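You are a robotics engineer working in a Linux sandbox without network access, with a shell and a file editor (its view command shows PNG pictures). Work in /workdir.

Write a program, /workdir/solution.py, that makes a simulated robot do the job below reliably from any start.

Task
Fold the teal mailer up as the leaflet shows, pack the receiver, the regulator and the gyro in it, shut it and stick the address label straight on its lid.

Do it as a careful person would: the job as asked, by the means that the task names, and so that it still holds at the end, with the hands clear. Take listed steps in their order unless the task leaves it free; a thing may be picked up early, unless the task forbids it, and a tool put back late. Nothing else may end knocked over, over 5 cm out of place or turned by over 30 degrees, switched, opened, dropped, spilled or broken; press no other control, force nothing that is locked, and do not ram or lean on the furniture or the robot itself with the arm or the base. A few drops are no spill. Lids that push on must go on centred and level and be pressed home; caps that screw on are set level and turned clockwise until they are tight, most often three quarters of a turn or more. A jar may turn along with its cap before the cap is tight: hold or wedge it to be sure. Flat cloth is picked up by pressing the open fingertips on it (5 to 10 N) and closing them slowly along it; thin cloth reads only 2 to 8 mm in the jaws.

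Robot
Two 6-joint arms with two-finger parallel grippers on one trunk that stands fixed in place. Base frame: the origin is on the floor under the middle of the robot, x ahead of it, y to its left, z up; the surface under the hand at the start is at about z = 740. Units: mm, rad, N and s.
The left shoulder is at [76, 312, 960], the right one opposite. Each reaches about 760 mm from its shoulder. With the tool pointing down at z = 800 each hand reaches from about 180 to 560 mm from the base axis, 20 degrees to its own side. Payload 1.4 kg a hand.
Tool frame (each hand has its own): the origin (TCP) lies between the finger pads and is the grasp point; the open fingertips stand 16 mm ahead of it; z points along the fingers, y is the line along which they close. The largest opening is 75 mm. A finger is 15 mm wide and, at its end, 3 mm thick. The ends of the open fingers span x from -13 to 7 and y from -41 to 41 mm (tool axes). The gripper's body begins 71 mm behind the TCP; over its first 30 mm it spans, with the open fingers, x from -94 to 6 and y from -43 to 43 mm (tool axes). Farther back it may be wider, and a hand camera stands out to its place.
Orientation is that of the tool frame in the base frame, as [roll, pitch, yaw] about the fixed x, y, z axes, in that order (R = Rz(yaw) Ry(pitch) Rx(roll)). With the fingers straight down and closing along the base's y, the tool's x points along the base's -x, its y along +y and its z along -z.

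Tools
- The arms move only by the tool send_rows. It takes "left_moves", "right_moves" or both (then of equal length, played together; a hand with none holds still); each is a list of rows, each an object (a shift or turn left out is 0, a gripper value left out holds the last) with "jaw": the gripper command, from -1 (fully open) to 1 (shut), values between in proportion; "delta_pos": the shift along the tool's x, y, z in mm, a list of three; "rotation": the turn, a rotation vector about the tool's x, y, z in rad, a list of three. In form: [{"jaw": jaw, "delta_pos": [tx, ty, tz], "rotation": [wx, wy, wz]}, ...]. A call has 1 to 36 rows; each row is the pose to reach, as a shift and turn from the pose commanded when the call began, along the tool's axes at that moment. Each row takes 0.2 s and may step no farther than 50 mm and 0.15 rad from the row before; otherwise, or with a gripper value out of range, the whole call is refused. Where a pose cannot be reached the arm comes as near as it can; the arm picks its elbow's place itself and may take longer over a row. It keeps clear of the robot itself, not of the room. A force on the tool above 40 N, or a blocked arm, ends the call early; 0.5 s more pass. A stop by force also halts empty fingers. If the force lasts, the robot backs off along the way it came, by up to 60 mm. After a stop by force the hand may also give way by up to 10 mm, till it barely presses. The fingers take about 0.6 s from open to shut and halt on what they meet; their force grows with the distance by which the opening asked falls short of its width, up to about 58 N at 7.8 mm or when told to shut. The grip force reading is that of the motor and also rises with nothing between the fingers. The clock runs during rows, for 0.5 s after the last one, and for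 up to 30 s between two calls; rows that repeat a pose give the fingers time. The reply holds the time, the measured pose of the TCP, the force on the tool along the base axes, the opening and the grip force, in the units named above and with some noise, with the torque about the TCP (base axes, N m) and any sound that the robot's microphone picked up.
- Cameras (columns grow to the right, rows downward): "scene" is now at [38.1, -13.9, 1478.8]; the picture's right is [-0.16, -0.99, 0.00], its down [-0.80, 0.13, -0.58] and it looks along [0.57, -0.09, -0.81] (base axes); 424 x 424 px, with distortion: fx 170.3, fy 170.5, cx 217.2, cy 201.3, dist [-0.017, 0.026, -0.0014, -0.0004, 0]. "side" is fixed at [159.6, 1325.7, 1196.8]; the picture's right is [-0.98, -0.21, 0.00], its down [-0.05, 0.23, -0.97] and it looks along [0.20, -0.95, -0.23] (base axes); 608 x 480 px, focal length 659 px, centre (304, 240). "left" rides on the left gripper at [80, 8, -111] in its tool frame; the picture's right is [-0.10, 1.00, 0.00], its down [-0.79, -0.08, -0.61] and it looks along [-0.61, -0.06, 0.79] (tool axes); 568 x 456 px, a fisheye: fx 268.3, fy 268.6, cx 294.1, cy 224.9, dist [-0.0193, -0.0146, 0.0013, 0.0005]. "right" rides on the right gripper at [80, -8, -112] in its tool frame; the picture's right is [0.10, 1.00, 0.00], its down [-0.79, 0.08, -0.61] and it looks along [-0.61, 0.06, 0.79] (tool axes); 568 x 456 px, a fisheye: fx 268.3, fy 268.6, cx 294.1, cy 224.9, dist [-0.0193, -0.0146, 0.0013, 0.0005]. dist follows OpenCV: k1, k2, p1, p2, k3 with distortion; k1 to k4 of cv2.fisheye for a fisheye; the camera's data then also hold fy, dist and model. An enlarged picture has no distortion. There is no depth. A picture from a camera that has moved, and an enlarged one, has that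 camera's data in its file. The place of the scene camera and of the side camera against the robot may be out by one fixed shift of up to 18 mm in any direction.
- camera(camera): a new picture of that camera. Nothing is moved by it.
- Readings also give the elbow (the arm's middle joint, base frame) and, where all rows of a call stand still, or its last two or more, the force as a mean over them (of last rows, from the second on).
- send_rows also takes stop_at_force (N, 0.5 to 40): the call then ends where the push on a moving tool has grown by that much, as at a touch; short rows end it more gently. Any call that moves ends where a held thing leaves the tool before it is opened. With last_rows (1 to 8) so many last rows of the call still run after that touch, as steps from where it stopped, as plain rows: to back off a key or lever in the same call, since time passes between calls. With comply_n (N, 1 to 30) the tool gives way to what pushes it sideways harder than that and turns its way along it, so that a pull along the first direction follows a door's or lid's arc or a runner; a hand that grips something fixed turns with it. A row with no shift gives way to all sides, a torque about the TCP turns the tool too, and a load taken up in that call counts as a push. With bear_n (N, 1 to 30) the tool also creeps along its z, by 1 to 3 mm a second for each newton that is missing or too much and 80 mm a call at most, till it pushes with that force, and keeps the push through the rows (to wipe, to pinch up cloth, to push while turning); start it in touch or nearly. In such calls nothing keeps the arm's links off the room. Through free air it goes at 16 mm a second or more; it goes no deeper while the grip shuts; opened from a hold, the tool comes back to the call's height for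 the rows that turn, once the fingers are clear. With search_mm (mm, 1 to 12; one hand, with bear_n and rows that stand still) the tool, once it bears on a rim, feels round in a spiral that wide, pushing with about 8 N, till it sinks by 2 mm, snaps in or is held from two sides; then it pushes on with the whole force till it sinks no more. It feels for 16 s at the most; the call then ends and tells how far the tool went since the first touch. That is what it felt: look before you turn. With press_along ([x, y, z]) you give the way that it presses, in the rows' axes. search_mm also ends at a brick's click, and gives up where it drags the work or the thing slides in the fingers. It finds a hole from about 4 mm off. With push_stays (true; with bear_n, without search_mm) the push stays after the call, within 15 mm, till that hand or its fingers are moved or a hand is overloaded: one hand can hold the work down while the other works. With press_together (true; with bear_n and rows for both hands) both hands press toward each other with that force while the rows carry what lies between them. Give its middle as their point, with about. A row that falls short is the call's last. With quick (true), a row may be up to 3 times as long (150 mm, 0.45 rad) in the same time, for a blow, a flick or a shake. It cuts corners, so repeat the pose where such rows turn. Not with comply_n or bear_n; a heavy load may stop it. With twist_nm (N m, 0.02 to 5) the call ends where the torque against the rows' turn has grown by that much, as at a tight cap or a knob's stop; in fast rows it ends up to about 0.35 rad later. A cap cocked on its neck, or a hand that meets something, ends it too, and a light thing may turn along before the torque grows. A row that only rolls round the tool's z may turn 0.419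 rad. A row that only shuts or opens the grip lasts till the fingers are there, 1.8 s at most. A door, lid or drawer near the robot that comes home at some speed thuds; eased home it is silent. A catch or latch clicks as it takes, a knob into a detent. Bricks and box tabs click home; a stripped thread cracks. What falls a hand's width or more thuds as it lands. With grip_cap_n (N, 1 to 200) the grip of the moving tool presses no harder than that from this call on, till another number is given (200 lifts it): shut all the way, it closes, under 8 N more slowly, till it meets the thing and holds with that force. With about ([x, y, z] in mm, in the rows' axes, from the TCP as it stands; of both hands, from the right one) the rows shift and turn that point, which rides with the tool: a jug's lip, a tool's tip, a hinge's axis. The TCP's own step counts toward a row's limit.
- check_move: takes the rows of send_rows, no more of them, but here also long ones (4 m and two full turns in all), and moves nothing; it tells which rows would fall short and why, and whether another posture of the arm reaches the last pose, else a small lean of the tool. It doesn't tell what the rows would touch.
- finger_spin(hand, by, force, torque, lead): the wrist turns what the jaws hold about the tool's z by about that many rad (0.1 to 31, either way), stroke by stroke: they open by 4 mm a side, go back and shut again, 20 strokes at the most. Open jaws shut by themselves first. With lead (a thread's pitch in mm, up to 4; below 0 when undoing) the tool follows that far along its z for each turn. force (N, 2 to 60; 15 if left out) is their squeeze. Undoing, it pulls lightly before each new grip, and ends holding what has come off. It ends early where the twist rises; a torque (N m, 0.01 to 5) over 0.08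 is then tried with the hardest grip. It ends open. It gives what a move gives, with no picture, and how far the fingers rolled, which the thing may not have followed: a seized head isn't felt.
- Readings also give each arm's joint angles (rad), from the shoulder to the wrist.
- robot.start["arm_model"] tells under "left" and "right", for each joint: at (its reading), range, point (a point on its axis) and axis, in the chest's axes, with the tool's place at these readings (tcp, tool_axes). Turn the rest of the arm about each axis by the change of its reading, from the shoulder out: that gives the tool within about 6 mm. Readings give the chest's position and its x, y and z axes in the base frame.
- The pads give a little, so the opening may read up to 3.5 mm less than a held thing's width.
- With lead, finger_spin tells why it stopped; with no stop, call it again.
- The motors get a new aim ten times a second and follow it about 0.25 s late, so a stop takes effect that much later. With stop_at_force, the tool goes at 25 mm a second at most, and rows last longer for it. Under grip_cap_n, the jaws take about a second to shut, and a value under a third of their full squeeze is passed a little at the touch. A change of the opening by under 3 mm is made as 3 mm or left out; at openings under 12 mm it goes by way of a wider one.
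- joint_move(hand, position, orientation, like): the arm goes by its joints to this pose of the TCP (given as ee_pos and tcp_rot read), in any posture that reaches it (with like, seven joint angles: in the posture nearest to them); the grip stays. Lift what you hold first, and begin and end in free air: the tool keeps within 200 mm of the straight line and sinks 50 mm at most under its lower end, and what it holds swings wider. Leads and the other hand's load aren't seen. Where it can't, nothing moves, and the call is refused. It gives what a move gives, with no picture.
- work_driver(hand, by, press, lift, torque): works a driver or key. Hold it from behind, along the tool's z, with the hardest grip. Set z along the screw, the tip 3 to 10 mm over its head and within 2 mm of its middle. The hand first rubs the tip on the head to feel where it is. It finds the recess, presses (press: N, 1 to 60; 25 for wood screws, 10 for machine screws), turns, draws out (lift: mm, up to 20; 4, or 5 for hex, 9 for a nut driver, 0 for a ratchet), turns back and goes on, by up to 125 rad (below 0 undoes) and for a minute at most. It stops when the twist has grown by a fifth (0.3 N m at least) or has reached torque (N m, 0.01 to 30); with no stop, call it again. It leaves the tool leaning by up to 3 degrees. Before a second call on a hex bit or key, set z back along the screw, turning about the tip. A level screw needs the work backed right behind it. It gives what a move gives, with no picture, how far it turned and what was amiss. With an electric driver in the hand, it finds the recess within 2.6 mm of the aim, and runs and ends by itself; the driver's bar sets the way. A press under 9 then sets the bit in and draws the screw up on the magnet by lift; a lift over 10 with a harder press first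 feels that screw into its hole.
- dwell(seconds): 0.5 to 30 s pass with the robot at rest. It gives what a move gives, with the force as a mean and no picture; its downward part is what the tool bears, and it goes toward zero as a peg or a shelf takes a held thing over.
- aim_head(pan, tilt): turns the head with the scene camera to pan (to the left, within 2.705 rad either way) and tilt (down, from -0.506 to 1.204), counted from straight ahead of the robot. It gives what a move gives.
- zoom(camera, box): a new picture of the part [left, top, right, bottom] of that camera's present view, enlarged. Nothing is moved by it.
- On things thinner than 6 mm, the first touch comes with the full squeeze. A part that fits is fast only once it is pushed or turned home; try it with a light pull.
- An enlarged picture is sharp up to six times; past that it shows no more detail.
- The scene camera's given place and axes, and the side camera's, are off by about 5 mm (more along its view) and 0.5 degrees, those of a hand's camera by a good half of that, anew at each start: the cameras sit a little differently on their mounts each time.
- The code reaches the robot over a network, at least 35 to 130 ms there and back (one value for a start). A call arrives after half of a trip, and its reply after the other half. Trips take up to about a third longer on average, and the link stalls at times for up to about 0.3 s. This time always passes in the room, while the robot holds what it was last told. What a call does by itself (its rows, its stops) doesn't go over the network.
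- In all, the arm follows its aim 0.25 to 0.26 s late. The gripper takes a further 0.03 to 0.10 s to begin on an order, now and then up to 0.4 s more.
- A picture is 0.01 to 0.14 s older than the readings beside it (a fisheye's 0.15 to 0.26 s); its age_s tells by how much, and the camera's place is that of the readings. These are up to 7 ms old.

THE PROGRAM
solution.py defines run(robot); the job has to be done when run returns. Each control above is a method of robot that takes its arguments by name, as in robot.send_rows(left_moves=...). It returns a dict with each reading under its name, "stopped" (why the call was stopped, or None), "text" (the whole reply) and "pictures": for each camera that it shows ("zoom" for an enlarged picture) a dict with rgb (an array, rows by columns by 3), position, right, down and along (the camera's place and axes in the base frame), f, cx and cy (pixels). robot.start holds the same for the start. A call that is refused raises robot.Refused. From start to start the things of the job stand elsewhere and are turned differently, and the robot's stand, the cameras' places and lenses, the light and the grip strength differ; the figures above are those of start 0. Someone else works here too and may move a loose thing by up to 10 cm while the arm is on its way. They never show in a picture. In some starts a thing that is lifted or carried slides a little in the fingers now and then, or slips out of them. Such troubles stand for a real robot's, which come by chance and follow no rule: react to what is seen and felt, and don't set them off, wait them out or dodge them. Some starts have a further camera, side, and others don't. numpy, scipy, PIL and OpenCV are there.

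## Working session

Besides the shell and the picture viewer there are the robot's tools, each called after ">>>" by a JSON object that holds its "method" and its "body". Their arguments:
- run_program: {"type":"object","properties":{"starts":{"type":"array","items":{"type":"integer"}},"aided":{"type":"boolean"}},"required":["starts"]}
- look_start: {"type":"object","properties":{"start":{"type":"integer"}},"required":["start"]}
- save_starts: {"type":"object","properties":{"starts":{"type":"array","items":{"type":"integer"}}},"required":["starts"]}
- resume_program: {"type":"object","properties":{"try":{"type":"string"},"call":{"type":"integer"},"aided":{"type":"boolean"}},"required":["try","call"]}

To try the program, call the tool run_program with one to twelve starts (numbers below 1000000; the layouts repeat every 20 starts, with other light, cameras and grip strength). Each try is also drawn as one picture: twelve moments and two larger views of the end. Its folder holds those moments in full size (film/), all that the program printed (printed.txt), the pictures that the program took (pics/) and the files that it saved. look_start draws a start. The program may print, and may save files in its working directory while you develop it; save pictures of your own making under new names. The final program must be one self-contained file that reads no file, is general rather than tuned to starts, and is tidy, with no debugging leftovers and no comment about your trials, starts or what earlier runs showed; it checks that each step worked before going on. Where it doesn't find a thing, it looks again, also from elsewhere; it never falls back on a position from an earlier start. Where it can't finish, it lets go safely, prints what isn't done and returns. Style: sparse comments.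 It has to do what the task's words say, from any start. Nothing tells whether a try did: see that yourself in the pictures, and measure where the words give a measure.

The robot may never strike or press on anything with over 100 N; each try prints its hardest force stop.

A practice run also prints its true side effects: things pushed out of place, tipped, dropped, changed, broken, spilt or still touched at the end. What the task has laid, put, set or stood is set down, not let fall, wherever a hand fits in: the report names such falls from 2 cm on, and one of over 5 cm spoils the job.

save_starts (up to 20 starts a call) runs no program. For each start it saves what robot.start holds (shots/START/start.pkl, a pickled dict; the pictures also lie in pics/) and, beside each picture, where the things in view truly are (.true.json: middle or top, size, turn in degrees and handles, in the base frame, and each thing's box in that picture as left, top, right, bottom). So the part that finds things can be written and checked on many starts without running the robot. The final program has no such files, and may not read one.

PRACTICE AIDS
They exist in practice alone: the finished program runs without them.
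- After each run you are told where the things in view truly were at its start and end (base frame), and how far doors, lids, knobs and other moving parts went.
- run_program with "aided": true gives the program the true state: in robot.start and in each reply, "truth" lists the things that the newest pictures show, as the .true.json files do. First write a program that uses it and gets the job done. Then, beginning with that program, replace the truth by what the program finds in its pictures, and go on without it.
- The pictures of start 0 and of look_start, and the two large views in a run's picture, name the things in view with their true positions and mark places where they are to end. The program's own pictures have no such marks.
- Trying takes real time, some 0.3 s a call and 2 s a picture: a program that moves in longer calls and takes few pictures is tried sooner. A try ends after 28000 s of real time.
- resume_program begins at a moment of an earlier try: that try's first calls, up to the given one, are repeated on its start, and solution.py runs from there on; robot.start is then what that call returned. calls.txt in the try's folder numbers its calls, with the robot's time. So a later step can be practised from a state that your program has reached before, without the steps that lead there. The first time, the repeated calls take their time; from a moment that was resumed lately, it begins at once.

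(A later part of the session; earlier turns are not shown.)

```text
truly, at the start (base frame, mm): teal mailer middle [411.0, -11.0, 741.0], turned -71.0 degrees; receiver middle [618.0, 360.0, 752.0], turned -156.0 degrees; teal mailer inside top [415.0, -10.0, 743.0], turned -71.0 degrees; regulator middle [584.0, 427.0, 753.0], turned -149.0 degrees; gyro middle [652.0, 294.0, 752.0], turned -147.0 degrees; address label middle [442.0, -373.0, 815.0], turned -59.0 degrees; teal mailer front wall middle [328.0, -39.0, 741.0], turned to 0.0 degrees (shut 90.0, open 0.0); sunscreen middle [365.0, 585.0, 781.0], turned -100.0 degrees; teal mailer right front ear middle [365.0, -147.0, 741.0], turned to -0.0 degrees (shut 90.0, open 0.0); teal mailer left front ear middle [292.0, 71.0, 741.0], turned to -0.0 degrees (shut 90.0, open 0.0); teal mailer right outer wall middle [451.0, -129.0, 741.0], turned to -0.0 degrees (shut 90.0, open 0.0); stopwatch middle [364.0, 666.0, 748.0], turned -75.0 degrees; teal mailer left outer wall middle [371.0, 108.0, 741.0], turned to -0.0 degrees (shut 90.0, open 0.0); teal mailer right wall top middle [462.0, -163.0, 741.0], turned to 0.0 degrees (shut 90.0, open 0.0); teal mailer left wall top middle [360.0, 141.0, 741.0], turned to 0.0 degrees (shut 90.0, open 0.0); teal mailer right inner wall middle [473.0, -195.0, 741.0], turned to 0.0 degrees (shut 90.0, open 0.0)
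truly, at the end (base frame, mm): teal mailer middle [365.0, -5.0, 741.0], turned -91.0 degrees; receiver middle [361.0, -5.0, 751.0], turned 178.0 degrees; teal mailer inside top [369.0, -5.0, 743.0], turned -91.0 degrees; regulator middle [358.0, 45.0, 752.0], turned 178.0 degrees; gyro middle [355.0, -54.0, 751.0], turned 175.0 degrees; address label middle [364.0, -5.0, 804.0], turned -92.0 degrees; sunscreen middle [365.0, 585.0, 781.0], turned -100.0 degrees; label feeder middle [483.0, -349.0, 777.0], turned -59.0 degrees; teal mailer right wall top middle [363.0, -95.0, 804.0], turned to 92.1 degrees (shut 90.0, open 0.0); teal mailer right front ear middle [331.0, -94.0, 772.0], turned to 89.5 degrees (shut 90.0, open 0.0); stopwatch middle [364.0, 666.0, 748.0], turned -75.0 degrees; teal mailer right outer wall middle [363.0, -99.0, 773.0], turned to 89.6 degrees (shut 90.0, open 0.0); teal mailer left wall top middle [367.0, 85.0, 804.0], turned to 92.9 degrees (shut 90.0, open 0.0); teal mailer right inner wall middle [363.0, -91.0, 773.0], turned to 87.2 degrees (shut 90.0, open 0.0); teal mailer left front ear middle [335.0, 86.0, 772.0], turned to 89.8 degrees (shut 90.0, open 0.0); teal mailer right lid wing middle [364.0, -84.0, 779.0], turned to 98.2 degrees (shut 90.0, open 0.0)
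truly, parts that move: teal mailer front wall turns from 90 (shut) to 0 (open) degrees: 0 at the start, 0 to 137 on the way, 89.4 at the end; teal mailer right front ear turns from 90 (shut) to 0 (open) degrees: -0 at the start, -4.4 to 170.6 on the way, 89.5 at the end; teal mailer left front ear turns from 90 (shut) to 0 (open) degrees: -0 at the start, -4.4 to 168.7 on the way, 89.8 at the end; teal mailer right outer wall turns from 90 (shut) to 0 (open) degrees: -0 at the start, -0 to 90.6 on the way, 89.6 at the end; teal mailer left outer wall turns from 90 (shut) to 0 (open) degrees: -0 at the start, -0.2 to 90.6 on the way, 89.6 at the end; teal mailer right wall top turns from 90 (shut) to 0 (open) degrees: 0 at the start, 0 to 98.9 on the way, 92.1 at the end; teal mailer left wall top turns from 90 (shut) to 0 (open) degrees: 0 at the start, -0.4 to 98 on the way, 92.9 at the end; teal mailer right inner wall turns from 90 (shut) to 0 (open) degrees: 0 at the start, 0 to 105.4 on the way, 87.2 at the end
The mailer is folded, packed, shut and labelled.

start 133: the program ran to its end; ended at 782 s after 351 calls; force stops 0; side effects: none; picture: runs/118_start133/film.png
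truly, at the start (base frame, mm): teal mailer middle [349.0, -32.0, 741.0], turned -84.0 degrees; receiver middle [393.0, 412.0, 752.0], turned 109.0 degrees; teal mailer inside top [353.0, -32.0, 743.0], turned -84.0 degrees; regulator middle [462.0, 440.0, 753.0], turned 116.0 degrees; gyro middle [323.0, 383.0, 752.0], turned 118.0 degrees; address label middle [341.0, -354.0, 815.0], turned -115.0 degrees; sunscreen middle [265.0, 635.0, 781.0], turned -100.0 degrees; label feeder middle [385.0, -375.0, 777.0], turned -115.0 degrees; stopwatch middle [264.0, 716.0, 748.0], turned -75.0 degrees; field tray middle [395.0, 680.0, 755.0], turned 0.0 degrees; teal mailer right inner wall middle [368.0, -226.0, 741.0], turned to 0.0 degrees (shut 90.0, open 0.0); teal mailer right wall top middle [365.0, -192.0, 741.0], turned to 0.0 degrees (shut 90.0, open 0.0); spares tray middle [393.0, 412.0, 746.0], turned 112.0 degrees; teal mailer right front ear middle [274.0, -155.0, 741.0], turned to -0.0 degrees (shut 90.0, open 0.0); teal mailer right outer wall middle [362.0, -157.0, 741.0], turned to -0.0 degrees (shut 90.0, open 0.0); teal mailer right back ear middle [447.0, -138.0, 741.0], turned to 0.0 degrees (shut 90.0, open 0.0)
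truly, at the end (base frame, mm): teal mailer middle [377.0, -4.0, 741.0], turned -90.0 degrees; receiver middle [371.0, 0.0, 751.0], turned 0.0 degrees; teal mailer inside top [381.0, -4.0, 743.0], turned -90.0 degrees; regulator middle [367.0, 47.0, 752.0], turned 179.0 degrees; gyro middle [369.0, -50.0, 751.0], turned 177.0 degrees; address label middle [369.0, -9.0, 804.0], turned -91.0 degrees; label feeder middle [385.0, -375.0, 777.0], turned -115.0 degrees; spares tray middle [394.0, 412.0, 746.0], turned 112.0 degrees; sunscreen middle [265.0, 635.0, 781.0], turned -100.0 degrees; teal mailer right wall top middle [376.0, -94.0, 804.0], turned to 92.5 degrees (shut 90.0, open 0.0); teal mailer right front ear middle [345.0, -94.0, 772.0], turned to 89.5 degrees (shut 90.0, open 0.0); teal mailer right outer wall middle [376.0, -97.0, 773.0], turned to 89.6 degrees (shut 90.0, open 0.0); teal mailer left wall top middle [377.0, 86.0, 804.0], turned to 93.0 degrees (shut 90.0, open 0.0); stopwatch middle [264.0, 716.0, 748.0], turned -75.0 degrees; teal mailer right inner wall middle [376.0, -90.0, 773.0], turned to 86.9 degrees (shut 90.0, open 0.0); teal mailer left front ear middle [345.0, 86.0, 772.0], turned to 90.0 degrees (shut 90.0, open 0.0)
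truly, parts that move: teal mailer right inner wall turns from 90 (shut) to 0 (open) degrees: 0 at the start, 0 to 104.7 on the way, 86.9 at the end; teal mailer right wall top turns from 90 (shut) to 0 (open) degrees: 0 at the start, 0 to 98.3 on the way, 92.5 at the end; teal mailer right front ear turns from 90 (shut) to 0 (open) degrees: -0 at the start, -4.3 to 171.4 on the way, 89.5 at the end; teal mailer right outer wall turns from 90 (shut) to 0 (open) degrees: -0 at the start, -0 to 90.7 on the way, 89.6 at the end; teal mailer right back ear turns from 90 (shut) to 0 (open) degrees: 0 at the start, -26.5 to 171.9 on the way, 89.5 at the end; teal mailer left inner wall turns from 90 (shut) to 0 (open) degrees: 0 at the start, 0 to 110.3 on the way, 86.4 at the end; teal mailer left wall top turns from 90 (shut) to 0 (open) degrees: 0 at the start, -0.4 to 94.9 on the way, 93 at the end; teal mailer left outer wall turns from 90 (shut) to 0 (open) degrees: -0 at the start, -0.2 to 90.7 on the way, 89.6 at the end
The mailer is folded, packed, shut and labelled.

start 134: the program ran to its end; ended at 824 s after 375 calls; force stops 0; side effects: none; picture: runs/118_start134/film.png
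truly, at the start (base frame, mm): teal mailer middle [374.0, -110.0, 741.0], turned -62.0 degrees; receiver middle [519.0, 252.0, 752.0], turned -121.0 degrees; teal mailer inside top [377.0, -108.0, 743.0], turned -62.0 degrees; regulator middle [453.0, 287.0, 753.0], turned -114.0 degrees; gyro middle [586.0, 217.0, 752.0], turned -112.0 degrees; address label middle [410.0, -433.0, 815.0], turned -81.0 degrees; sunscreen middle [315.0, 535.0, 781.0], turned -100.0 degrees; teal mailer front wall middle [296.0, -152.0, 741.0], turned to 0.0 degrees (shut 90.0, open 0.0); teal mailer left front ear middle [243.0, -50.0, 741.0], turned to -0.0 degrees (shut 90.0, open 0.0); teal mailer right front ear middle [352.0, -252.0, 741.0], turned to -0.0 degrees (shut 90.0, open 0.0); teal mailer left outer wall middle [314.0, 0.0, 741.0], turned to -0.0 degrees (shut 90.0, open 0.0); stopwatch middle [314.0, 616.0, 748.0], turned -75.0 degrees; teal mailer right outer wall middle [433.0, -220.0, 741.0], turned to -0.0 degrees (shut 90.0, open 0.0); teal mailer back wall middle [451.0, -68.0, 741.0], turned to -0.0 degrees (shut 90.0, open 0.0); teal mailer left wall top middle [298.0, 31.0, 741.0], turned to 0.0 degrees (shut 90.0, open 0.0); teal mailer right wall top middle [449.0, -251.0, 741.0], turned to 0.0 degrees (shut 90.0, open 0.0)
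truly, at the end (base frame, mm): teal mailer middle [365.0, -11.0, 741.0], turned -91.0 degrees; receiver middle [361.0, -10.0, 751.0], turned 179.0 degrees; teal mailer inside top [369.0, -11.0, 743.0], turned -91.0 degrees; regulator middle [361.0, 39.0, 752.0], turned 179.0 degrees; gyro middle [359.0, -58.0, 751.0], turned 179.0 degrees; address label middle [367.0, -4.0, 804.0], turned -92.0 degrees; sunscreen middle [315.0, 535.0, 781.0], turned -100.0 degrees; label feeder middle [457.0, -425.0, 777.0], turned -81.0 degrees; stopwatch middle [314.0, 616.0, 748.0], turned -75.0 degrees; field tray middle [445.0, 580.0, 755.0], turned 0.0 degrees; teal mailer right wall top middle [365.0, -102.0, 804.0], turned to 92.1 degrees (shut 90.0, open 0.0); teal mailer right front ear middle [333.0, -101.0, 772.0], turned to 89.5 degrees (shut 90.0, open 0.0); teal mailer right outer wall middle [364.0, -105.0, 773.0], turned to 89.6 degrees (shut 90.0, open 0.0); teal mailer right inner wall middle [365.0, -98.0, 773.0], turned to 87.3 degrees (shut 90.0, open 0.0); teal mailer left wall top middle [366.0, 79.0, 804.0], turned to 92.9 degrees (shut 90.0, open 0.0); teal mailer right lid wing middle [366.0, -92.0, 779.0], turned to 92.5 degrees (shut 90.0, open 0.0)
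truly, parts that move: teal mailer front wall turns from 90 (shut) to 0 (open) degrees: 0 at the start, 0 to 136.3 on the way, 89.3 at the end; teal mailer left front ear turns from 90 (shut) to 0 (open) degrees: -0 at the start, -3.3 to 169.9 on the way, 89.8 at the end; teal mailer right front ear turns from 90 (shut) to 0 (open) degrees: -0 at the start, -3.3 to 170.2 on the way, 89.5 at the end; teal mailer left outer wall turns from 90 (shut) to 0 (open) degrees: -0 at the start, -0.1 to 90.6 on the way, 89.6 at the end; teal mailer right outer wall turns from 90 (shut) to 0 (open) degrees: -0 at the start, -0 to 90.6 on the way, 89.6 at the end; teal mailer back wall turns from 90 (shut) to 0 (open) degrees: -0 at the start, -0 to 149.1 on the way, 91.1 at the end; teal mailer left wall top turns from 90 (shut) to 0 (open) degrees: 0 at the start, -0.3 to 98 on the way, 92.9 at the end; teal mailer right wall top turns from 90 (shut) to 0 (open) degrees: 0 at the start, 0 to 98.1 on the way, 92.1 at the end
The mailer is folded, packed, shut and labelled.

start 135: the program ran to its end; ended at 807 s after 354 calls; force stops 0; side effects: none; picture: runs/118_start135/film.png
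truly, at the start (base frame, mm): teal mailer middle [257.0, -3.0, 741.0], turned -98.0 degrees; receiver middle [355.0, 417.0, 752.0], turned -84.0 degrees; teal mailer inside top [261.0, -3.0, 743.0], turned -98.0 degrees; regulator middle [281.0, 406.0, 753.0], turned -77.0 degrees; gyro middle [430.0, 428.0, 752.0], turned -75.0 degrees; address label middle [252.0, -333.0, 815.0], turned -98.0 degrees; sunscreen middle [215.0, 635.0, 781.0], turned -100.0 degrees; teal mailer back wall middle [344.0, -14.0, 741.0], turned to -0.0 degrees (shut 90.0, open 0.0); stopwatch middle [214.0, 716.0, 748.0], turned -75.0 degrees; teal mailer front wall middle [170.0, 9.0, 741.0], turned to 0.0 degrees (shut 90.0, open 0.0); teal mailer right outer wall middle [240.0, -127.0, 741.0], turned to -0.0 degrees (shut 90.0, open 0.0); teal mailer right back ear middle [327.0, -128.0, 741.0], turned to 0.0 degrees (shut 90.0, open 0.0); teal mailer left outer wall middle [273.0, 121.0, 741.0], turned to -0.0 degrees (shut 90.0, open 0.0); field tray middle [345.0, 680.0, 755.0], turned 0.0 degrees; teal mailer left back ear middle [358.0, 100.0, 741.0], turned to 0.0 degrees (shut 90.0, open 0.0); teal mailer right front ear middle [155.0, -105.0, 741.0], turned to -0.0 degrees (shut 90.0, open 0.0)
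truly, at the end (base frame, mm): teal mailer middle [378.0, 5.0, 741.0], turned -89.0 degrees; receiver middle [369.0, 7.0, 751.0], turned -177.0 degrees; teal mailer inside top [382.0, 5.0, 743.0], turned -89.0 degrees; regulator middle [368.0, 57.0, 752.0], turned -177.0 degrees; gyro middle [369.0, -42.0, 751.0], turned 176.0 degrees; address label middle [378.0, 2.0, 804.0], turned -88.0 degrees; label feeder middle [300.0, -341.0, 777.0], turned -98.0 degrees; spares tray middle [356.0, 418.0, 746.0], turned -82.0 degrees; sunscreen middle [215.0, 635.0, 781.0], turned -100.0 degrees; teal mailer left wall top middle [376.0, 95.0, 804.0], turned to 92.9 degrees (shut 90.0, open 0.0); field tray middle [345.0, 680.0, 755.0], turned 0.0 degrees; teal mailer left front ear middle [344.0, 94.0, 772.0], turned to 89.8 degrees (shut 90.0, open 0.0); teal mailer right wall top middle [380.0, -86.0, 804.0], turned to 92.5 degrees (shut 90.0, open 0.0); teal mailer left outer wall middle [376.0, 98.0, 773.0], turned to 89.6 degrees (shut 90.0, open 0.0); teal mailer right front ear middle [348.0, -86.0, 772.0], turned to 89.5 degrees (shut 90.0, open 0.0); stopwatch middle [214.0, 716.0, 748.0], turned -75.0 degrees
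truly, parts that move: teal mailer back wall turns from 90 (shut) to 0 (open) degrees: -0 at the start, -0 to 147.7 on the way, 91 at the end; teal mailer front wall turns from 90 (shut) to 0 (open) degrees: 0 at the start, 0 to 137.2 on the way, 89.4 at the end; teal mailer right outer wall turns from 90 (shut) to 0 (open) degrees: -0 at the start, -0 to 90.6 on the way, 89.6 at the end; teal mailer right back ear turns from 90 (shut) to 0 (open) degrees: 0 at the start, -26.9 to 164.7 on the way, 89.5 at the end; teal mailer left outer wall turns from 90 (shut) to 0 (open) degrees: -0 at the start, -0.1 to 90.6 on the way, 89.6 at the end; teal mailer left back ear turns from 90 (shut) to 0 (open) degrees: 0 at the start, -10.5 to 150.3 on the way, 89.5 at the end; teal mailer right front ear turns from 90 (shut) to 0 (open) degrees: -0 at the start, -4.8 to 169.4 on the way, 89.5 at the end; teal mailer right inner wall turns from 90 (shut) to 0 (open) degrees: 0 at the start, -0.1 to 109.8 on the way, 86.9 at the end
The mailer is folded, packed, shut and labelled.

start 136: the program ran to its end; ended at 647 s after 312 calls; force stops 0; side effects: none; picture: runs/118_start136/film.png
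truly, at the start (base frame, mm): teal mailer middle [277.0, -100.0, 741.0], turned -113.0 degrees; receiver middle [254.0, 297.0, 752.0], turned 0.0 degrees; teal mailer inside top [280.0, -101.0, 743.0], turned -113.0 degrees; regulator middle [258.0, 222.0, 753.0], turned 7.0 degrees; gyro middle [250.0, 372.0, 752.0], turned 9.0 degrees; address label middle [306.0, -448.0, 815.0], turned -115.0 degrees; teal mailer back wall middle [358.0, -135.0, 741.0], turned to -0.0 degrees (shut 90.0, open 0.0); teal mailer left back ear middle [402.0, -29.0, 741.0], turned to 0.0 degrees (shut 90.0, open 0.0); teal mailer left outer wall middle [326.0, 15.0, 741.0], turned to -0.0 degrees (shut 90.0, open 0.0); teal mailer front wall middle [196.0, -65.0, 741.0], turned to 0.0 degrees (shut 90.0, open 0.0); teal mailer right back ear middle [311.0, -240.0, 741.0], turned to 0.0 degrees (shut 90.0, open 0.0); teal mailer right outer wall middle [227.0, -215.0, 741.0], turned to -0.0 degrees (shut 90.0, open 0.0); teal mailer lid middle [437.0, -169.0, 741.0], turned to -0.0 degrees (shut 90.0, open 0.0); teal mailer left wall top middle [340.0, 47.0, 741.0], turned to 0.0 degrees (shut 90.0, open 0.0); teal mailer left front ear middle [243.0, 40.0, 741.0], turned to -0.0 degrees (shut 90.0, open 0.0); teal mailer left lid wing middle [479.0, -73.0, 741.0], turned to 0.0 degrees (shut 90.0, open 0.0)
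truly, at the end (base frame, mm): teal mailer middle [389.0, -6.0, 741.0], turned -92.0 degrees; receiver middle [254.0, 297.0, 752.0], turned 0.0 degrees; teal mailer inside top [393.0, -6.0, 743.0], turned -92.0 degrees; regulator middle [258.0, 222.0, 753.0], turned 7.0 degrees; gyro middle [250.0, 372.0, 752.0], turned 9.0 degrees; address label middle [306.0, -448.0, 815.0], turned -115.0 degrees; teal mailer left lid wing middle [449.0, 98.0, 860.0], turned to 0.0 degrees (shut 90.0, open 0.0); teal mailer right wall top middle [385.0, -138.0, 795.0], turned to 24.2 degrees (shut 90.0, open 0.0); teal mailer right lid wing middle [443.0, -113.0, 860.0], turned to 1.2 degrees (shut 90.0, open 0.0); teal mailer right inner wall middle [386.0, -112.0, 813.0], turned to 74.1 degrees (shut 90.0, open 0.0); teal mailer left wall top middle [392.0, 84.0, 804.0], turned to 92.6 degrees (shut 90.0, open 0.0); teal mailer right outer wall middle [386.0, -118.0, 767.0], turned to 52.2 degrees (shut 90.0, open 0.0); teal mailer left outer wall middle [392.0, 88.0, 773.0], turned to 89.6 degrees (shut 90.0, open 0.0); teal mailer left front ear middle [359.0, 85.0, 772.0], turned to 89.5 degrees (shut 90.0, open 0.0); teal mailer right front ear middle [354.0, -95.0, 772.0], turned to 89.1 degrees (shut 90.0, open 0.0); teal mailer left inner wall middle [392.0, 81.0, 773.0], turned to 86.7 degrees (shut 90.0, open 0.0)
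truly, parts that move: teal mailer back wall turns from 90 (shut) to 0 (open) degrees: -0 at the start, -0 to 148.8 on the way, 89.5 at the end; teal mailer left back ear turns from 90 (shut) to 0 (open) degrees: 0 at the start, -12.2 to 150.6 on the way, 89.5 at the end; teal mailer left outer wall turns from 90 (shut) to 0 (open) degrees: -0 at the start, -0.1 to 90.6 on the way, 89.6 at the end; teal mailer front wall turns from 90 (shut) to 0 (open) degrees: 0 at the start, 0 to 137.2 on the way, 88.5 at the end; teal mailer right back ear turns from 90 (shut) to 0 (open) degrees: 0 at the start, -29.4 to 171.7 on the way, 89.8 at the end; teal mailer right outer wall turns from 90 (shut) to 0 (open) degrees: -0 at the start, -0 to 91.3 on the way, 52.2 at the end; teal mailer lid turns from 90 (shut) to 0 (open) degrees: -0 at the start, -0.1 to 13.4 on the way, 0.1 at the end; teal mailer left wall top turns from 90 (shut) to 0 (open) degrees: 0 at the start, -0.3 to 98.2 on the way, 92.6 at the end
Stopped: the tabs of a side wall did not click. Not done: the right side, packing the parts, the right wing, the left wing and the tuck flap, shutting the lid, the label

start 137: the program ran to its end; ended at 602 s after 315 calls; force stops 2, the hardest at 40 N; side effects: none; picture: runs/118_start137/film.png
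truly, at the start (base frame, mm): teal mailer middle [348.0, -40.0, 741.0], turned -73.0 degrees; receiver middle [559.0, 240.0, 752.0], turned -84.0 degrees; teal mailer inside top [351.0, -39.0, 743.0], turned -73.0 degrees; regulator middle [485.0, 229.0, 753.0], turned -77.0 degrees; gyro middle [633.0, 252.0, 752.0], turned -75.0 degrees; address label middle [351.0, -458.0, 815.0], turned -88.0 degrees; teal mailer front wall middle [264.0, -65.0, 741.0], turned to 0.0 degrees (shut 90.0, open 0.0); teal mailer right front ear middle [298.0, -175.0, 741.0], turned to -0.0 degrees (shut 90.0, open 0.0); teal mailer right outer wall middle [384.0, -160.0, 741.0], turned to -0.0 degrees (shut 90.0, open 0.0); teal mailer right wall top middle [394.0, -193.0, 741.0], turned to 0.0 degrees (shut 90.0, open 0.0); teal mailer back wall middle [432.0, -14.0, 741.0], turned to -0.0 degrees (shut 90.0, open 0.0); teal mailer right back ear middle [464.0, -125.0, 741.0], turned to 0.0 degrees (shut 90.0, open 0.0); teal mailer right inner wall middle [404.0, -226.0, 741.0], turned to 0.0 degrees (shut 90.0, open 0.0); teal mailer left inner wall middle [291.0, 146.0, 741.0], turned to 0.0 degrees (shut 90.0, open 0.0); teal mailer left front ear middle [231.0, 45.0, 741.0], turned to -0.0 degrees (shut 90.0, open 0.0); teal mailer left wall top middle [301.0, 113.0, 741.0], turned to 0.0 degrees (shut 90.0, open 0.0)
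truly, at the end (base frame, mm): teal mailer middle [396.0, 18.0, 741.0], turned -89.0 degrees; receiver middle [559.0, 240.0, 752.0], turned -84.0 degrees; teal mailer inside top [400.0, 18.0, 743.0], turned -89.0 degrees; regulator middle [485.0, 229.0, 753.0], turned -77.0 degrees; gyro middle [633.0, 252.0, 752.0], turned -75.0 degrees; address label middle [351.0, -458.0, 815.0], turned -88.0 degrees; teal mailer left lid wing middle [452.0, 124.0, 860.0], turned to 0.0 degrees (shut 90.0, open 0.0); teal mailer left wall top middle [394.0, 108.0, 804.0], turned to 92.5 degrees (shut 90.0, open 0.0); teal mailer right lid wing middle [456.0, -86.0, 860.0], turned to 0.8 degrees (shut 90.0, open 0.0); teal mailer left front ear middle [363.0, 107.0, 772.0], turned to 89.5 degrees (shut 90.0, open 0.0); teal mailer left outer wall middle [394.0, 111.0, 773.0], turned to 89.6 degrees (shut 90.0, open 0.0); teal mailer right wall top middle [398.0, -72.0, 805.0], turned to 87.8 degrees (shut 90.0, open 0.0); teal mailer left inner wall middle [394.0, 104.0, 773.0], turned to 86.8 degrees (shut 90.0, open 0.0); teal mailer left back ear middle [426.0, 109.0, 772.0], turned to 89.5 degrees (shut 90.0, open 0.0); teal mailer right front ear middle [366.0, -73.0, 772.0], turned to 89.9 degrees (shut 90.0, open 0.0); teal mailer right outer wall middle [398.0, -76.0, 773.0], turned to 89.6 degrees (shut 90.0, open 0.0)
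truly, parts that move: teal mailer front wall turns from 90 (shut) to 0 (open) degrees: 0 at the start, 0 to 136.5 on the way, 89.3 at the end; teal mailer right front ear turns from 90 (shut) to 0 (open) degrees: -0 at the start, -3.7 to 170.9 on the way, 89.9 at the end; teal mailer right outer wall turns from 90 (shut) to 0 (open) degrees: -0 at the start, -0 to 90.6 on the way, 89.6 at the end; teal mailer right wall top turns from 90 (shut) to 0 (open) degrees: 0 at the start, 0 to 98.7 on the way, 87.8 at the end; teal mailer back wall turns from 90 (shut) to 0 (open) degrees: -0 at the start, -0.1 to 148.8 on the way, 89.5 at the end; teal mailer right back ear turns from 90 (shut) to 0 (open) degrees: 0 at the start, -29.6 to 163.6 on the way, 89.8 at the end; teal mailer right inner wall turns from 90 (shut) to 0 (open) degrees: 0 at the start, -0.1 to 104.7 on the way, 91.6 at the end; teal mailer left inner wall turns from 90 (shut) to 0 (open) degrees: 0 at the start, 0 to 108.1 on the way, 86.8 at the end
Stopped: a hand ran into something. Not done: the right side, packing the parts, the right wing, the left wing and the tuck flap, shutting the lid, the label
```

View /workdir/runs/118_start136/film.png

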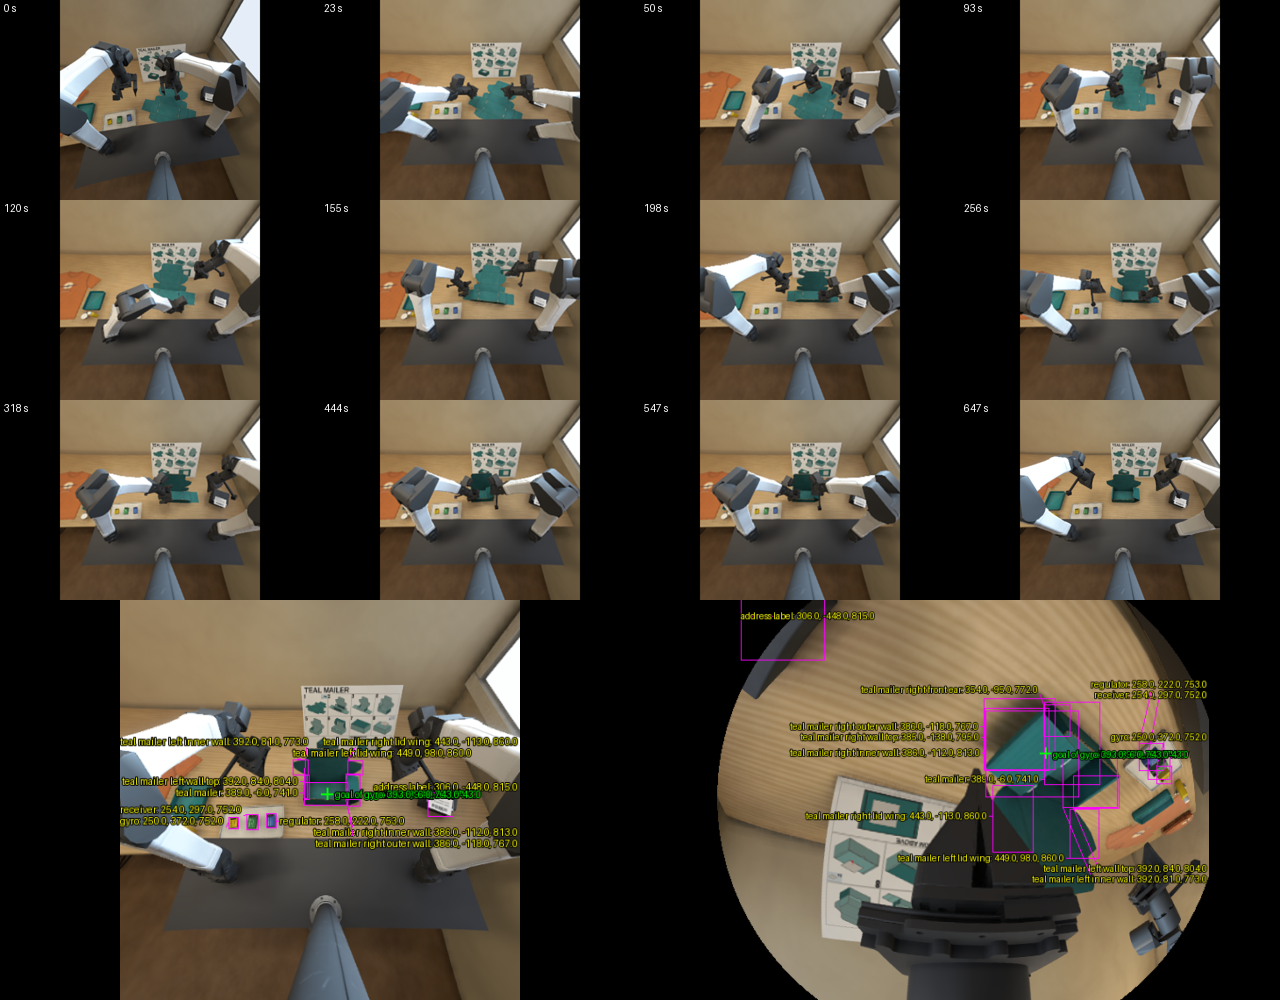

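```bash
cd /workdir; cp solution.py dev/final_118.py; ls runs/118_start136 runs/118_start136/film; ls runs/118_start136/pics | grep png | tail -30 | tr '\n' ' '; awk '{printf "%s:%s:%s ", $1,$2,substr($4,1,4)}' runs/118_start136/calls.txt | tr ' ' '\n' | sed -n '140,312p' | tr '\n' ' '
```

```text
runs/118_start136:
calls.txt
film
film.png
pics
printed.txt
solution.py

runs/118_start136/film:
00_0s.png
01_23s.png
02_50s.png
03_93s.png
04_120s.png
05_155s.png
06_198s.png
07_256s.png
08_318s.png
09_444s.png
10_547s.png
11_647s.png
017_right.png 018_left.png 022_right.png 023_left.png 026_right.png 027_left.png 031_right.png 032_left.png 035_right.png 036_left.png 040_right.png 041_left.png 043_zoom.png 046_zoom.png 049_zoom.png 071_zoom.png 089_zoom.png 098_zoom.png 114_zoom.png 117_zoom.png 123_zoom.png 178_zoom.png 181_zoom.png 186_zoom.png 255_zoom.png 257_zoom.png 262_zoom.png 307_zoom.png 309_zoom.png 314_zoom.png 140:301.6:send 141:305.6:send 142:308.5:send 143:310.1:send 144:313.6:send 145:316.0:send 146:316.0:zoom 147:318.5:send 148:318.5:zoom 149:320.0:send 150:323.9:send 151:326.1:send 152:329.6:send 153:329.6:zoom 154:332.3:send 155:337.3:send 156:341.8:dwel 157:345.2:send 158:349.6:send 159:353.3:send 160:357.9:dwel 161:360.3:send 162:365.0:send 163:366.2:send 164:369.4:send 165:370.5:send 166:371.5:send 167:372.4:send 168:373.4:send 169:375.9:send 170:377.1:send 171:378.8:send 172:380.6:send 173:382.8:send 174:383.8:send 175:384.8:send 176:386.3:send 177:388.1:send 178:390.0:send 179:391.3:send 180:394.4:send 181:397.8:send 182:400.0:send 183:401.7:send 184:403.3:send 185:404.7:send 186:406.1:send 187:407.4:send 188:408.6:send 189:409.9:send 190:412.0:send 191:412.8:send 192:415.9:send 193:419.3:send 194:421.4:send 195:423.2:send 196:424.8:send 197:426.1:send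 198:427.5:send 199:428.8:send 200:430.1:send 201:431.0:send 202:437.6:send 203:444.1:send 204:450.5:send 205:452.5:send 206:453.2:send 207:456.4:send 208:459.7:send 209:461.9:send 210:464.0:send 211:465.6:send 212:467.7:send 213:468.9:send 214:471.7:send 215:471.7:zoom 216:474.4:send 217:474.4:zoom 218:475.9:send 219:479.7:send 220:481.9:send 221:484.4:send 222:484.5:zoom 223:486.7:send 224:488.3:send 225:489.6:send 226:491.0:send 227:492.4:send 228:493.5:send 229:494.3:send 230:496.2:send 231:497.0:send 232:500.1:send 233:503.5:send 234:505.8:send 235:507.6:send 236:509.1:send 237:510.5:send 238:511.9:send 239:513.2:send 240:514.4:send 241:515.3:send 242:517.3:send 243:518.6:send 244:521.7:send 245:525.1:send 246:527.2:send 247:529.0:send 248:530.6:send 249:531.9:send 250:533.3:send 251:534.6:send 252:535.8:send 253:536.8:send 254:538.7:send 255:540.0:send 256:543.1:send 257:546.5:send 258:548.7:send 259:550.9:send 260:552.4:send 261:554.6:send 262:555.9:send 263:558.9:send 264:558.9:zoom 265:561.6:send 266:561.6:zoom 267:563.1:send 268:567.0:send 269:569.1:send 270:571.7:send 271:571.7:zoom 272:574.0:send 273:575.5:send 274:576.9:send 275:578.2:send 276:579.7:send 277:580.8:send 278:581.6:send 279:583.5:send 280:584.8:send 281:588.0:send 282:591.5:send 283:593.7:send 284:595.6:send 285:597.2:send 286:598.5:send 287:599.9:send 288:601.2:send 289:602.4:send 290:603.7:send 291:605.7:send 292:607.0:send 293:610.1:send 294:613.5:send 295:615.6:send 296:617.4:send 297:619.0:send 298:620.3:send 299:621.7:send 300:623.0:send 301:624.2:send 302:625.1:send 303:627.1:send 304:628.4:send 305:631.5:send 306:634.9:send 307:637.0:send 308:639.2:send 309:640.7:send 310:642.9:send 311:644.2:send 312:647.4:send 
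```

```bash
cd /workdir && sed -n 255,450p dev/steps.py
```

```text
    def fold_walls(self):
        if self.angles['front'] < 55:
            self.crease_front(self.angles['front'])
            self.angles['front'] = 78
            self.locate('front', 'back')
            self.st(1, 'located')  #D
            need(self.angles['front'] > 55, 'the front wall does not stay up')
        self.crease_back(self.angles['back'])
        self.go(1, at((190, -40, 150)), [at(F=FREE), self.off(1, 40), at((-170, -40, 170))])
        self.angles.update({'back': 86, 'back ear+': -9, 'back ear-': -9})
        self.locate('front', 'back')
        self.st(1, 'located')  #D
        need(self.angles['back'] > 74, 'the back wall does not stay up')

    def hold_front(self, s):
        """The holding hand pinches the front wall, keeps it upright and bears on it."""
        p, R = PINCH
        self.go(s, hold=at(p + V(0, -8, 55), R, OPEN))
        self.unmoved()
        self.go(s, hold=at(p + V(0, -8, 0)), speed=90)
        self.go(s, hold=[at(p, jaw=jaw_for(20)), at(jaw=SHUT), at(), at(), at(F=-15 * UP)], speed=15)
        self.st(s, 'holds', True)  #D
        need(self.pinches(s, 1), 'the front wall was missed')

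    def shift(self, s, x, y):
        """The holding hand slides the mailer along the table and sets it square."""
        self.go(s, hold=at(F=FREE))
        self.O, self.M = V(x, y, TABLE), SQUARE
        self.go(s, hold=[at(*PINCH), at(), at(F=-15 * UP)], speed=70)
        self.st(s, 'shifted', True)  #D

    def let_go(self, s):
        self.go(s, hold=[at(F=FREE), at(jaw=jaw_for(30)), at(), at(self.tip(s, 1) + V(-20, 0, 60))], speed=100)
        self.go(s, hold=mirrored(at(*ASIDE, SHUT)))

    def stand_back(self, s):
        push = self.on_lid
        self.go(s, [at((190, 40, 170)), push(60, clear=90), push(60)])
        self.go(s, [push(75, 0.5), push(92, 1.5)], speed=110)
        self.st(s, 'stood')  #D
        self.go(s, [push(78), push(78, clear=90), at((200, 0, 170))])
        self.st(s, 'free')  #D

    def fold_ear(self, s, wall):
        back, ear = wall == 'back', wall + ' ear+'

        def push(e, force=0):
            R = lean(*blend(e, range(0, 151, 30), EAR_LEANS[wall]))
            point = blend(e, (30, 100), [(132, 80), (127, 85)]) * (1, 1 if back else -1)
            return behind(ear, point, {wall: np.interp(e, (80, 150), (87, 77 if back else 87)), ear: e}, R, force)
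        start = push(-42)
        self.go(s, [at(start[0] + (V(50, 0, 55) if back else V(10, 0, 70)), start[1], SHUT), start])
        self.go(s, [push(e, np.interp(e, (0, 150), (1.5, 2.6))) for e in range(-26, 157, 13)], speed=70)
        self.wait(4)
        self.st(s, wall)  #D
        self.go(s, [push(e) for e in (130, 105, 80, 65)] + [at(push(65)[0] + V(45, -10, 55))], speed=100)
        self.st(s, 'free')  #D

    def raise_side(self, s):
        """The holding hand lifts the mailer till the fingers get under the side flap's edge.
        They follow that edge up with the lightest push, which spares the two outer creases."""
        def push(x, z, a, across=0, along=0):
            F = across * V(-sind(a), 0, cosd(a)) - along * V(cosd(a), 0, sind(a))
            return at((x, -4, z), lean(np.interp(a, (35, 60), (-0.7, -0.45)), 0.55, -90), SHUT, F)

        def arc(angles, force):
            return [push(SIDE + r * cosd(a) + 2, r * sind(a) + 2, a, force) for a in angles for r in [122 - a / 3]]
        before = self.felt(s, 1)
        self.go(s, [push(245, 85, 0), push(240, 8, 0)], [at(F=FREE), at(PINCH[0] + (52 if s < 0 else 33) * UP)], speed=100)
        self.go(s, push(217, 8, 0), speed=50)
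        self.st(s, 'under', True)  #D
        self.go(s, [push(self.felt(s)[0] - 5, 9, 14, 0.8, 0.8), at()], [at(PINCH[0], F=(1, 0, 0)), at(F=-15 * UP)], speed=35)
        self.st(s, 'down', True)  #D
        self.O = self.O + self.M @ ((self.felt(s, 1) - before) * V(s, 1, 0))
        for _ in range(4):
            x, _, z = ry(np.radians(-8)) @ (self.felt(s) + V(6 - SIDE, 0, 20))
            self.go(s, push(x + SIDE - 6, z - 20, np.degrees(np.arctan2(z, x)), 1, 0.9), speed=50)
            self.st(s, 'half')  #D
        self.go(s, arc((52, 62, 74, 86, 97), 1.6), speed=70)
        self.st(s, 'raised', True)  #D
        if s < 0:  # the lid's weight has bent the back wall out, and its ear would be in the way
            self.go(s, arc((80, 60, 38), 0) + [push(225, 85, 38)], speed=110)
            self.stand_back(s)
            self.go(s, [push(225, 85, 38), *arc([38], 0)])
            self.go(s, arc((52, 62, 74, 86, 95), 1.2), speed=70)
            self.st(s, 'again', True)  #D

    def roll_side(self, s):
        def bend(a, r, force, width=66):
            R = lean(np.interp(a, (45, 120), (-0.45, -0.05)), 0.58, -90)
            top = min(max(a - 13, 0.55 * a), 95)
            Q, t = fold({'outer+': 90, 'top+': top, 'inner+': a - top})['inner+']
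            tip = Q @ V(INNER + r, -12, 0) + t - corner(R, Q[:, 2]) * V(0, 1, 1) - 1.5 * Q[:, 2] * V(1, 0, 0)
            force = force * blend(a, (20, 45, 90, 135), [(-1, 0, -0.25), (-0.8, 0, -0.6), (-0.2, 0, -1), (0.2, 0, -1)])
            return at(tip + R[:, 1] * np.sign(R[0, 1]) * width / 2, R, jaw_for(width), force)
        self.raise_side(s)
        self.go(s, bend(5, 22, 1.5), speed=80)
        self.st(s, 'open')  #D
        way = [bend(*w) for w in ((18, 22, 4.5), (32, 22, 7), (48, 22, 6), (66, 22, 5.5), (84, 23, 5.5), (102, 26, 6),
                                  (118, 29, 7), (135, 34, 5), (148, 40, 3.8))]
        for part in (way[:3], way[3:6], way[6:]):
            if np.linalg.norm(self.tip(s) - self.felt(s)) > 22:
                return False
            self.go(s, part, [at(F=(-0.6 * w[3][0], 0, -15)) for w in part], speed=26)
            self.st(s, 'rolling')  #D
        return True

    def reroll_side(self, s):
        """Gets astride a side wall that has sprung open, and stands it up again."""
        if s < 0:
            self.stand_back(s)
        R = lean(-0.5, 0.58, -90)
        self.go(s, [at((150, -25, 120), R, jaw_for(40)), at((132, -10, 78))])
        self.st(s, 'above')  #D
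        for way in (at((116, -10, 53)), at((96, -10, 60), lean(-0.3, 0.58, -90), F=(-1, 0, 0)),
                    at((76, -10, 52), ASTRIDE, F=(-2, 0, -2)), at((76, -10, 24), F=(-1, 0, -4))):
            self.go(s, way, speed=35)
            self.st(s, 'reroll')  #D
        return True

    def seat(self, s):
        """Squeezes the rolled wall shut, drags its tabs into the slots and presses them home."""
        self.go(s, at((90, -10, 20), ASTRIDE, F=FREE), at(F=-15 * UP), speed=40)
        self.go(s, at(jaw=jaw_for(35)))
        for _ in range(5):
            self.go(s, [at(jaw=jaw_for(24))] * 2 + [at(jaw=SHUT)] * 3)
            self.st(s, 'shut')  #D
            if self.width(self.hands(s)[0]) < 12.5:
                break
        if self.clicks < 2:
            self.go(s, at(jaw=SHUT), grip_cap_n=9)
            self.go(s, [at(F=-14 * UP), at((90, -10, 13))] + [at()] * 3, speed=12)
            self.st(s, 'slid')  #D
        self.go(s, [at(F=FREE), at(jaw=jaw_for(35)), at(), at(), at((90, -28, 90))], grip_cap_n=200)
        if self.clicks:
            self.go(s, at((86, -15, 90), lean(-0.1, 0.45, -60), SHUT))
            for x in (86, 82):
                self.go(s, [at(F=FREE), at((x, -8, 78))])
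                self.st(s, 'let go')  #D
                self.go(s, [at((x, -6, 66)), at(F=-22 * UP), at()], speed=15)
                self.st(s, 'pressed')  #D
            self.go(s, [at(F=FREE), at((92, -20, 95))])

    def close_side(self, s):
        """Folds in the ears of one side and rolls its wall over them till both tabs click."""
        self.hold_front(s)
        self.shift(s, self.depth, max(0, self.right + 360) if s > 0 else np.clip(0, self.right + 232, self.left - 270))
        self.angles['front'] = 87
        self.locate(*['back'] * (s < 0))
        self.st(s, 'located')  #D
        if 'front ear' + TAG[s] not in self.angles:
            self.fold_ear(s, 'back')
            if s < 0:
                self.stand_back(s)
            self.fold_ear(s, 'front')
            self.angles.update({'front ear' + TAG[s]: 96, 'back ear' + TAG[s]: 92})
        self.mark()  #D
        self.clicks = 0
        for _ in range(3):
            if self.reroll_side(s) if 'inner' + TAG[s] in self.angles else self.roll_side(s):
                self.angles.update({'outer' + TAG[s]: 50, 'top' + TAG[s]: 45, 'inner' + TAG[s]: 65})
                self.seat(s)
            if self.clicks >= 2:
                break
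            self.go(s, [at(F=FREE), at((100, -40, 160)), at((250, -30, 160))], at(F=-15 * UP))
        need(self.clicks >= 2, 'the tabs of a side wall did not click')
        self.angles.update(WALLS[s], front=89, back=89)
        self.go(s, at(*ASIDE))
        if s > 0:
            self.shift(s, self.depth, max(min(0, self.left - 290), self.right + 300))
        self.let_go(s)
        self.locate()
        self.st(1, 'located')  #D

    def spot(self, cam, colour, shape, centre, reach, turns=range(0, 180, 10), rise=1):
        """Looks for a solid of one colour around a place. Gives where it stands and how it is turned, or None."""
        place = lambda x: (centre + shift + x[:3], rz(spin + x[3]))
        for pale in (None, colour):
            shift, spin, score = search(sort_colours(cam, pale), colour, [shape + centre], centre, reach, turns, 2)
            x, _, agree, share = fit(cam, colour, lambda x: [place(x)[0] + shape @ place(x)[1].T],
                                     (4 + rise, 4 + rise, rise, 0.15), 6 + rise / 2)
            print('  spot', colour, place(x)[0], np.degrees(spin + x[3]).round(1), round(score, 2), agree, round(share, 2))  #D
            if share > 0.6 and agree > (15 if score > 0.5 else 60):
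                return place(x)

    def seek(self, colour, shape, z, near, **extra):
        """Looks around a likely place first, then all over the table, then with the hands' cameras."""
        side = np.sign(near[1] - 1)
        for x, y, reach in ((*near[:2], 130), (450, 300 * side, 260), (450, 0, 260), (450, -300 * side, 260)):
            found = self.spot(self.scene_view(V(x, y, z), reach + 50), colour, shape, V(x, y, z), reach, **extra)
            if found:
                return found
        for y in (330, 150):
            self.pair(V(400, 0, TABLE), (y, -20, 200), lean(-0.2, 0.4, -90))
            self.wait(0.5)
            for h, s in SIGN.items():
```

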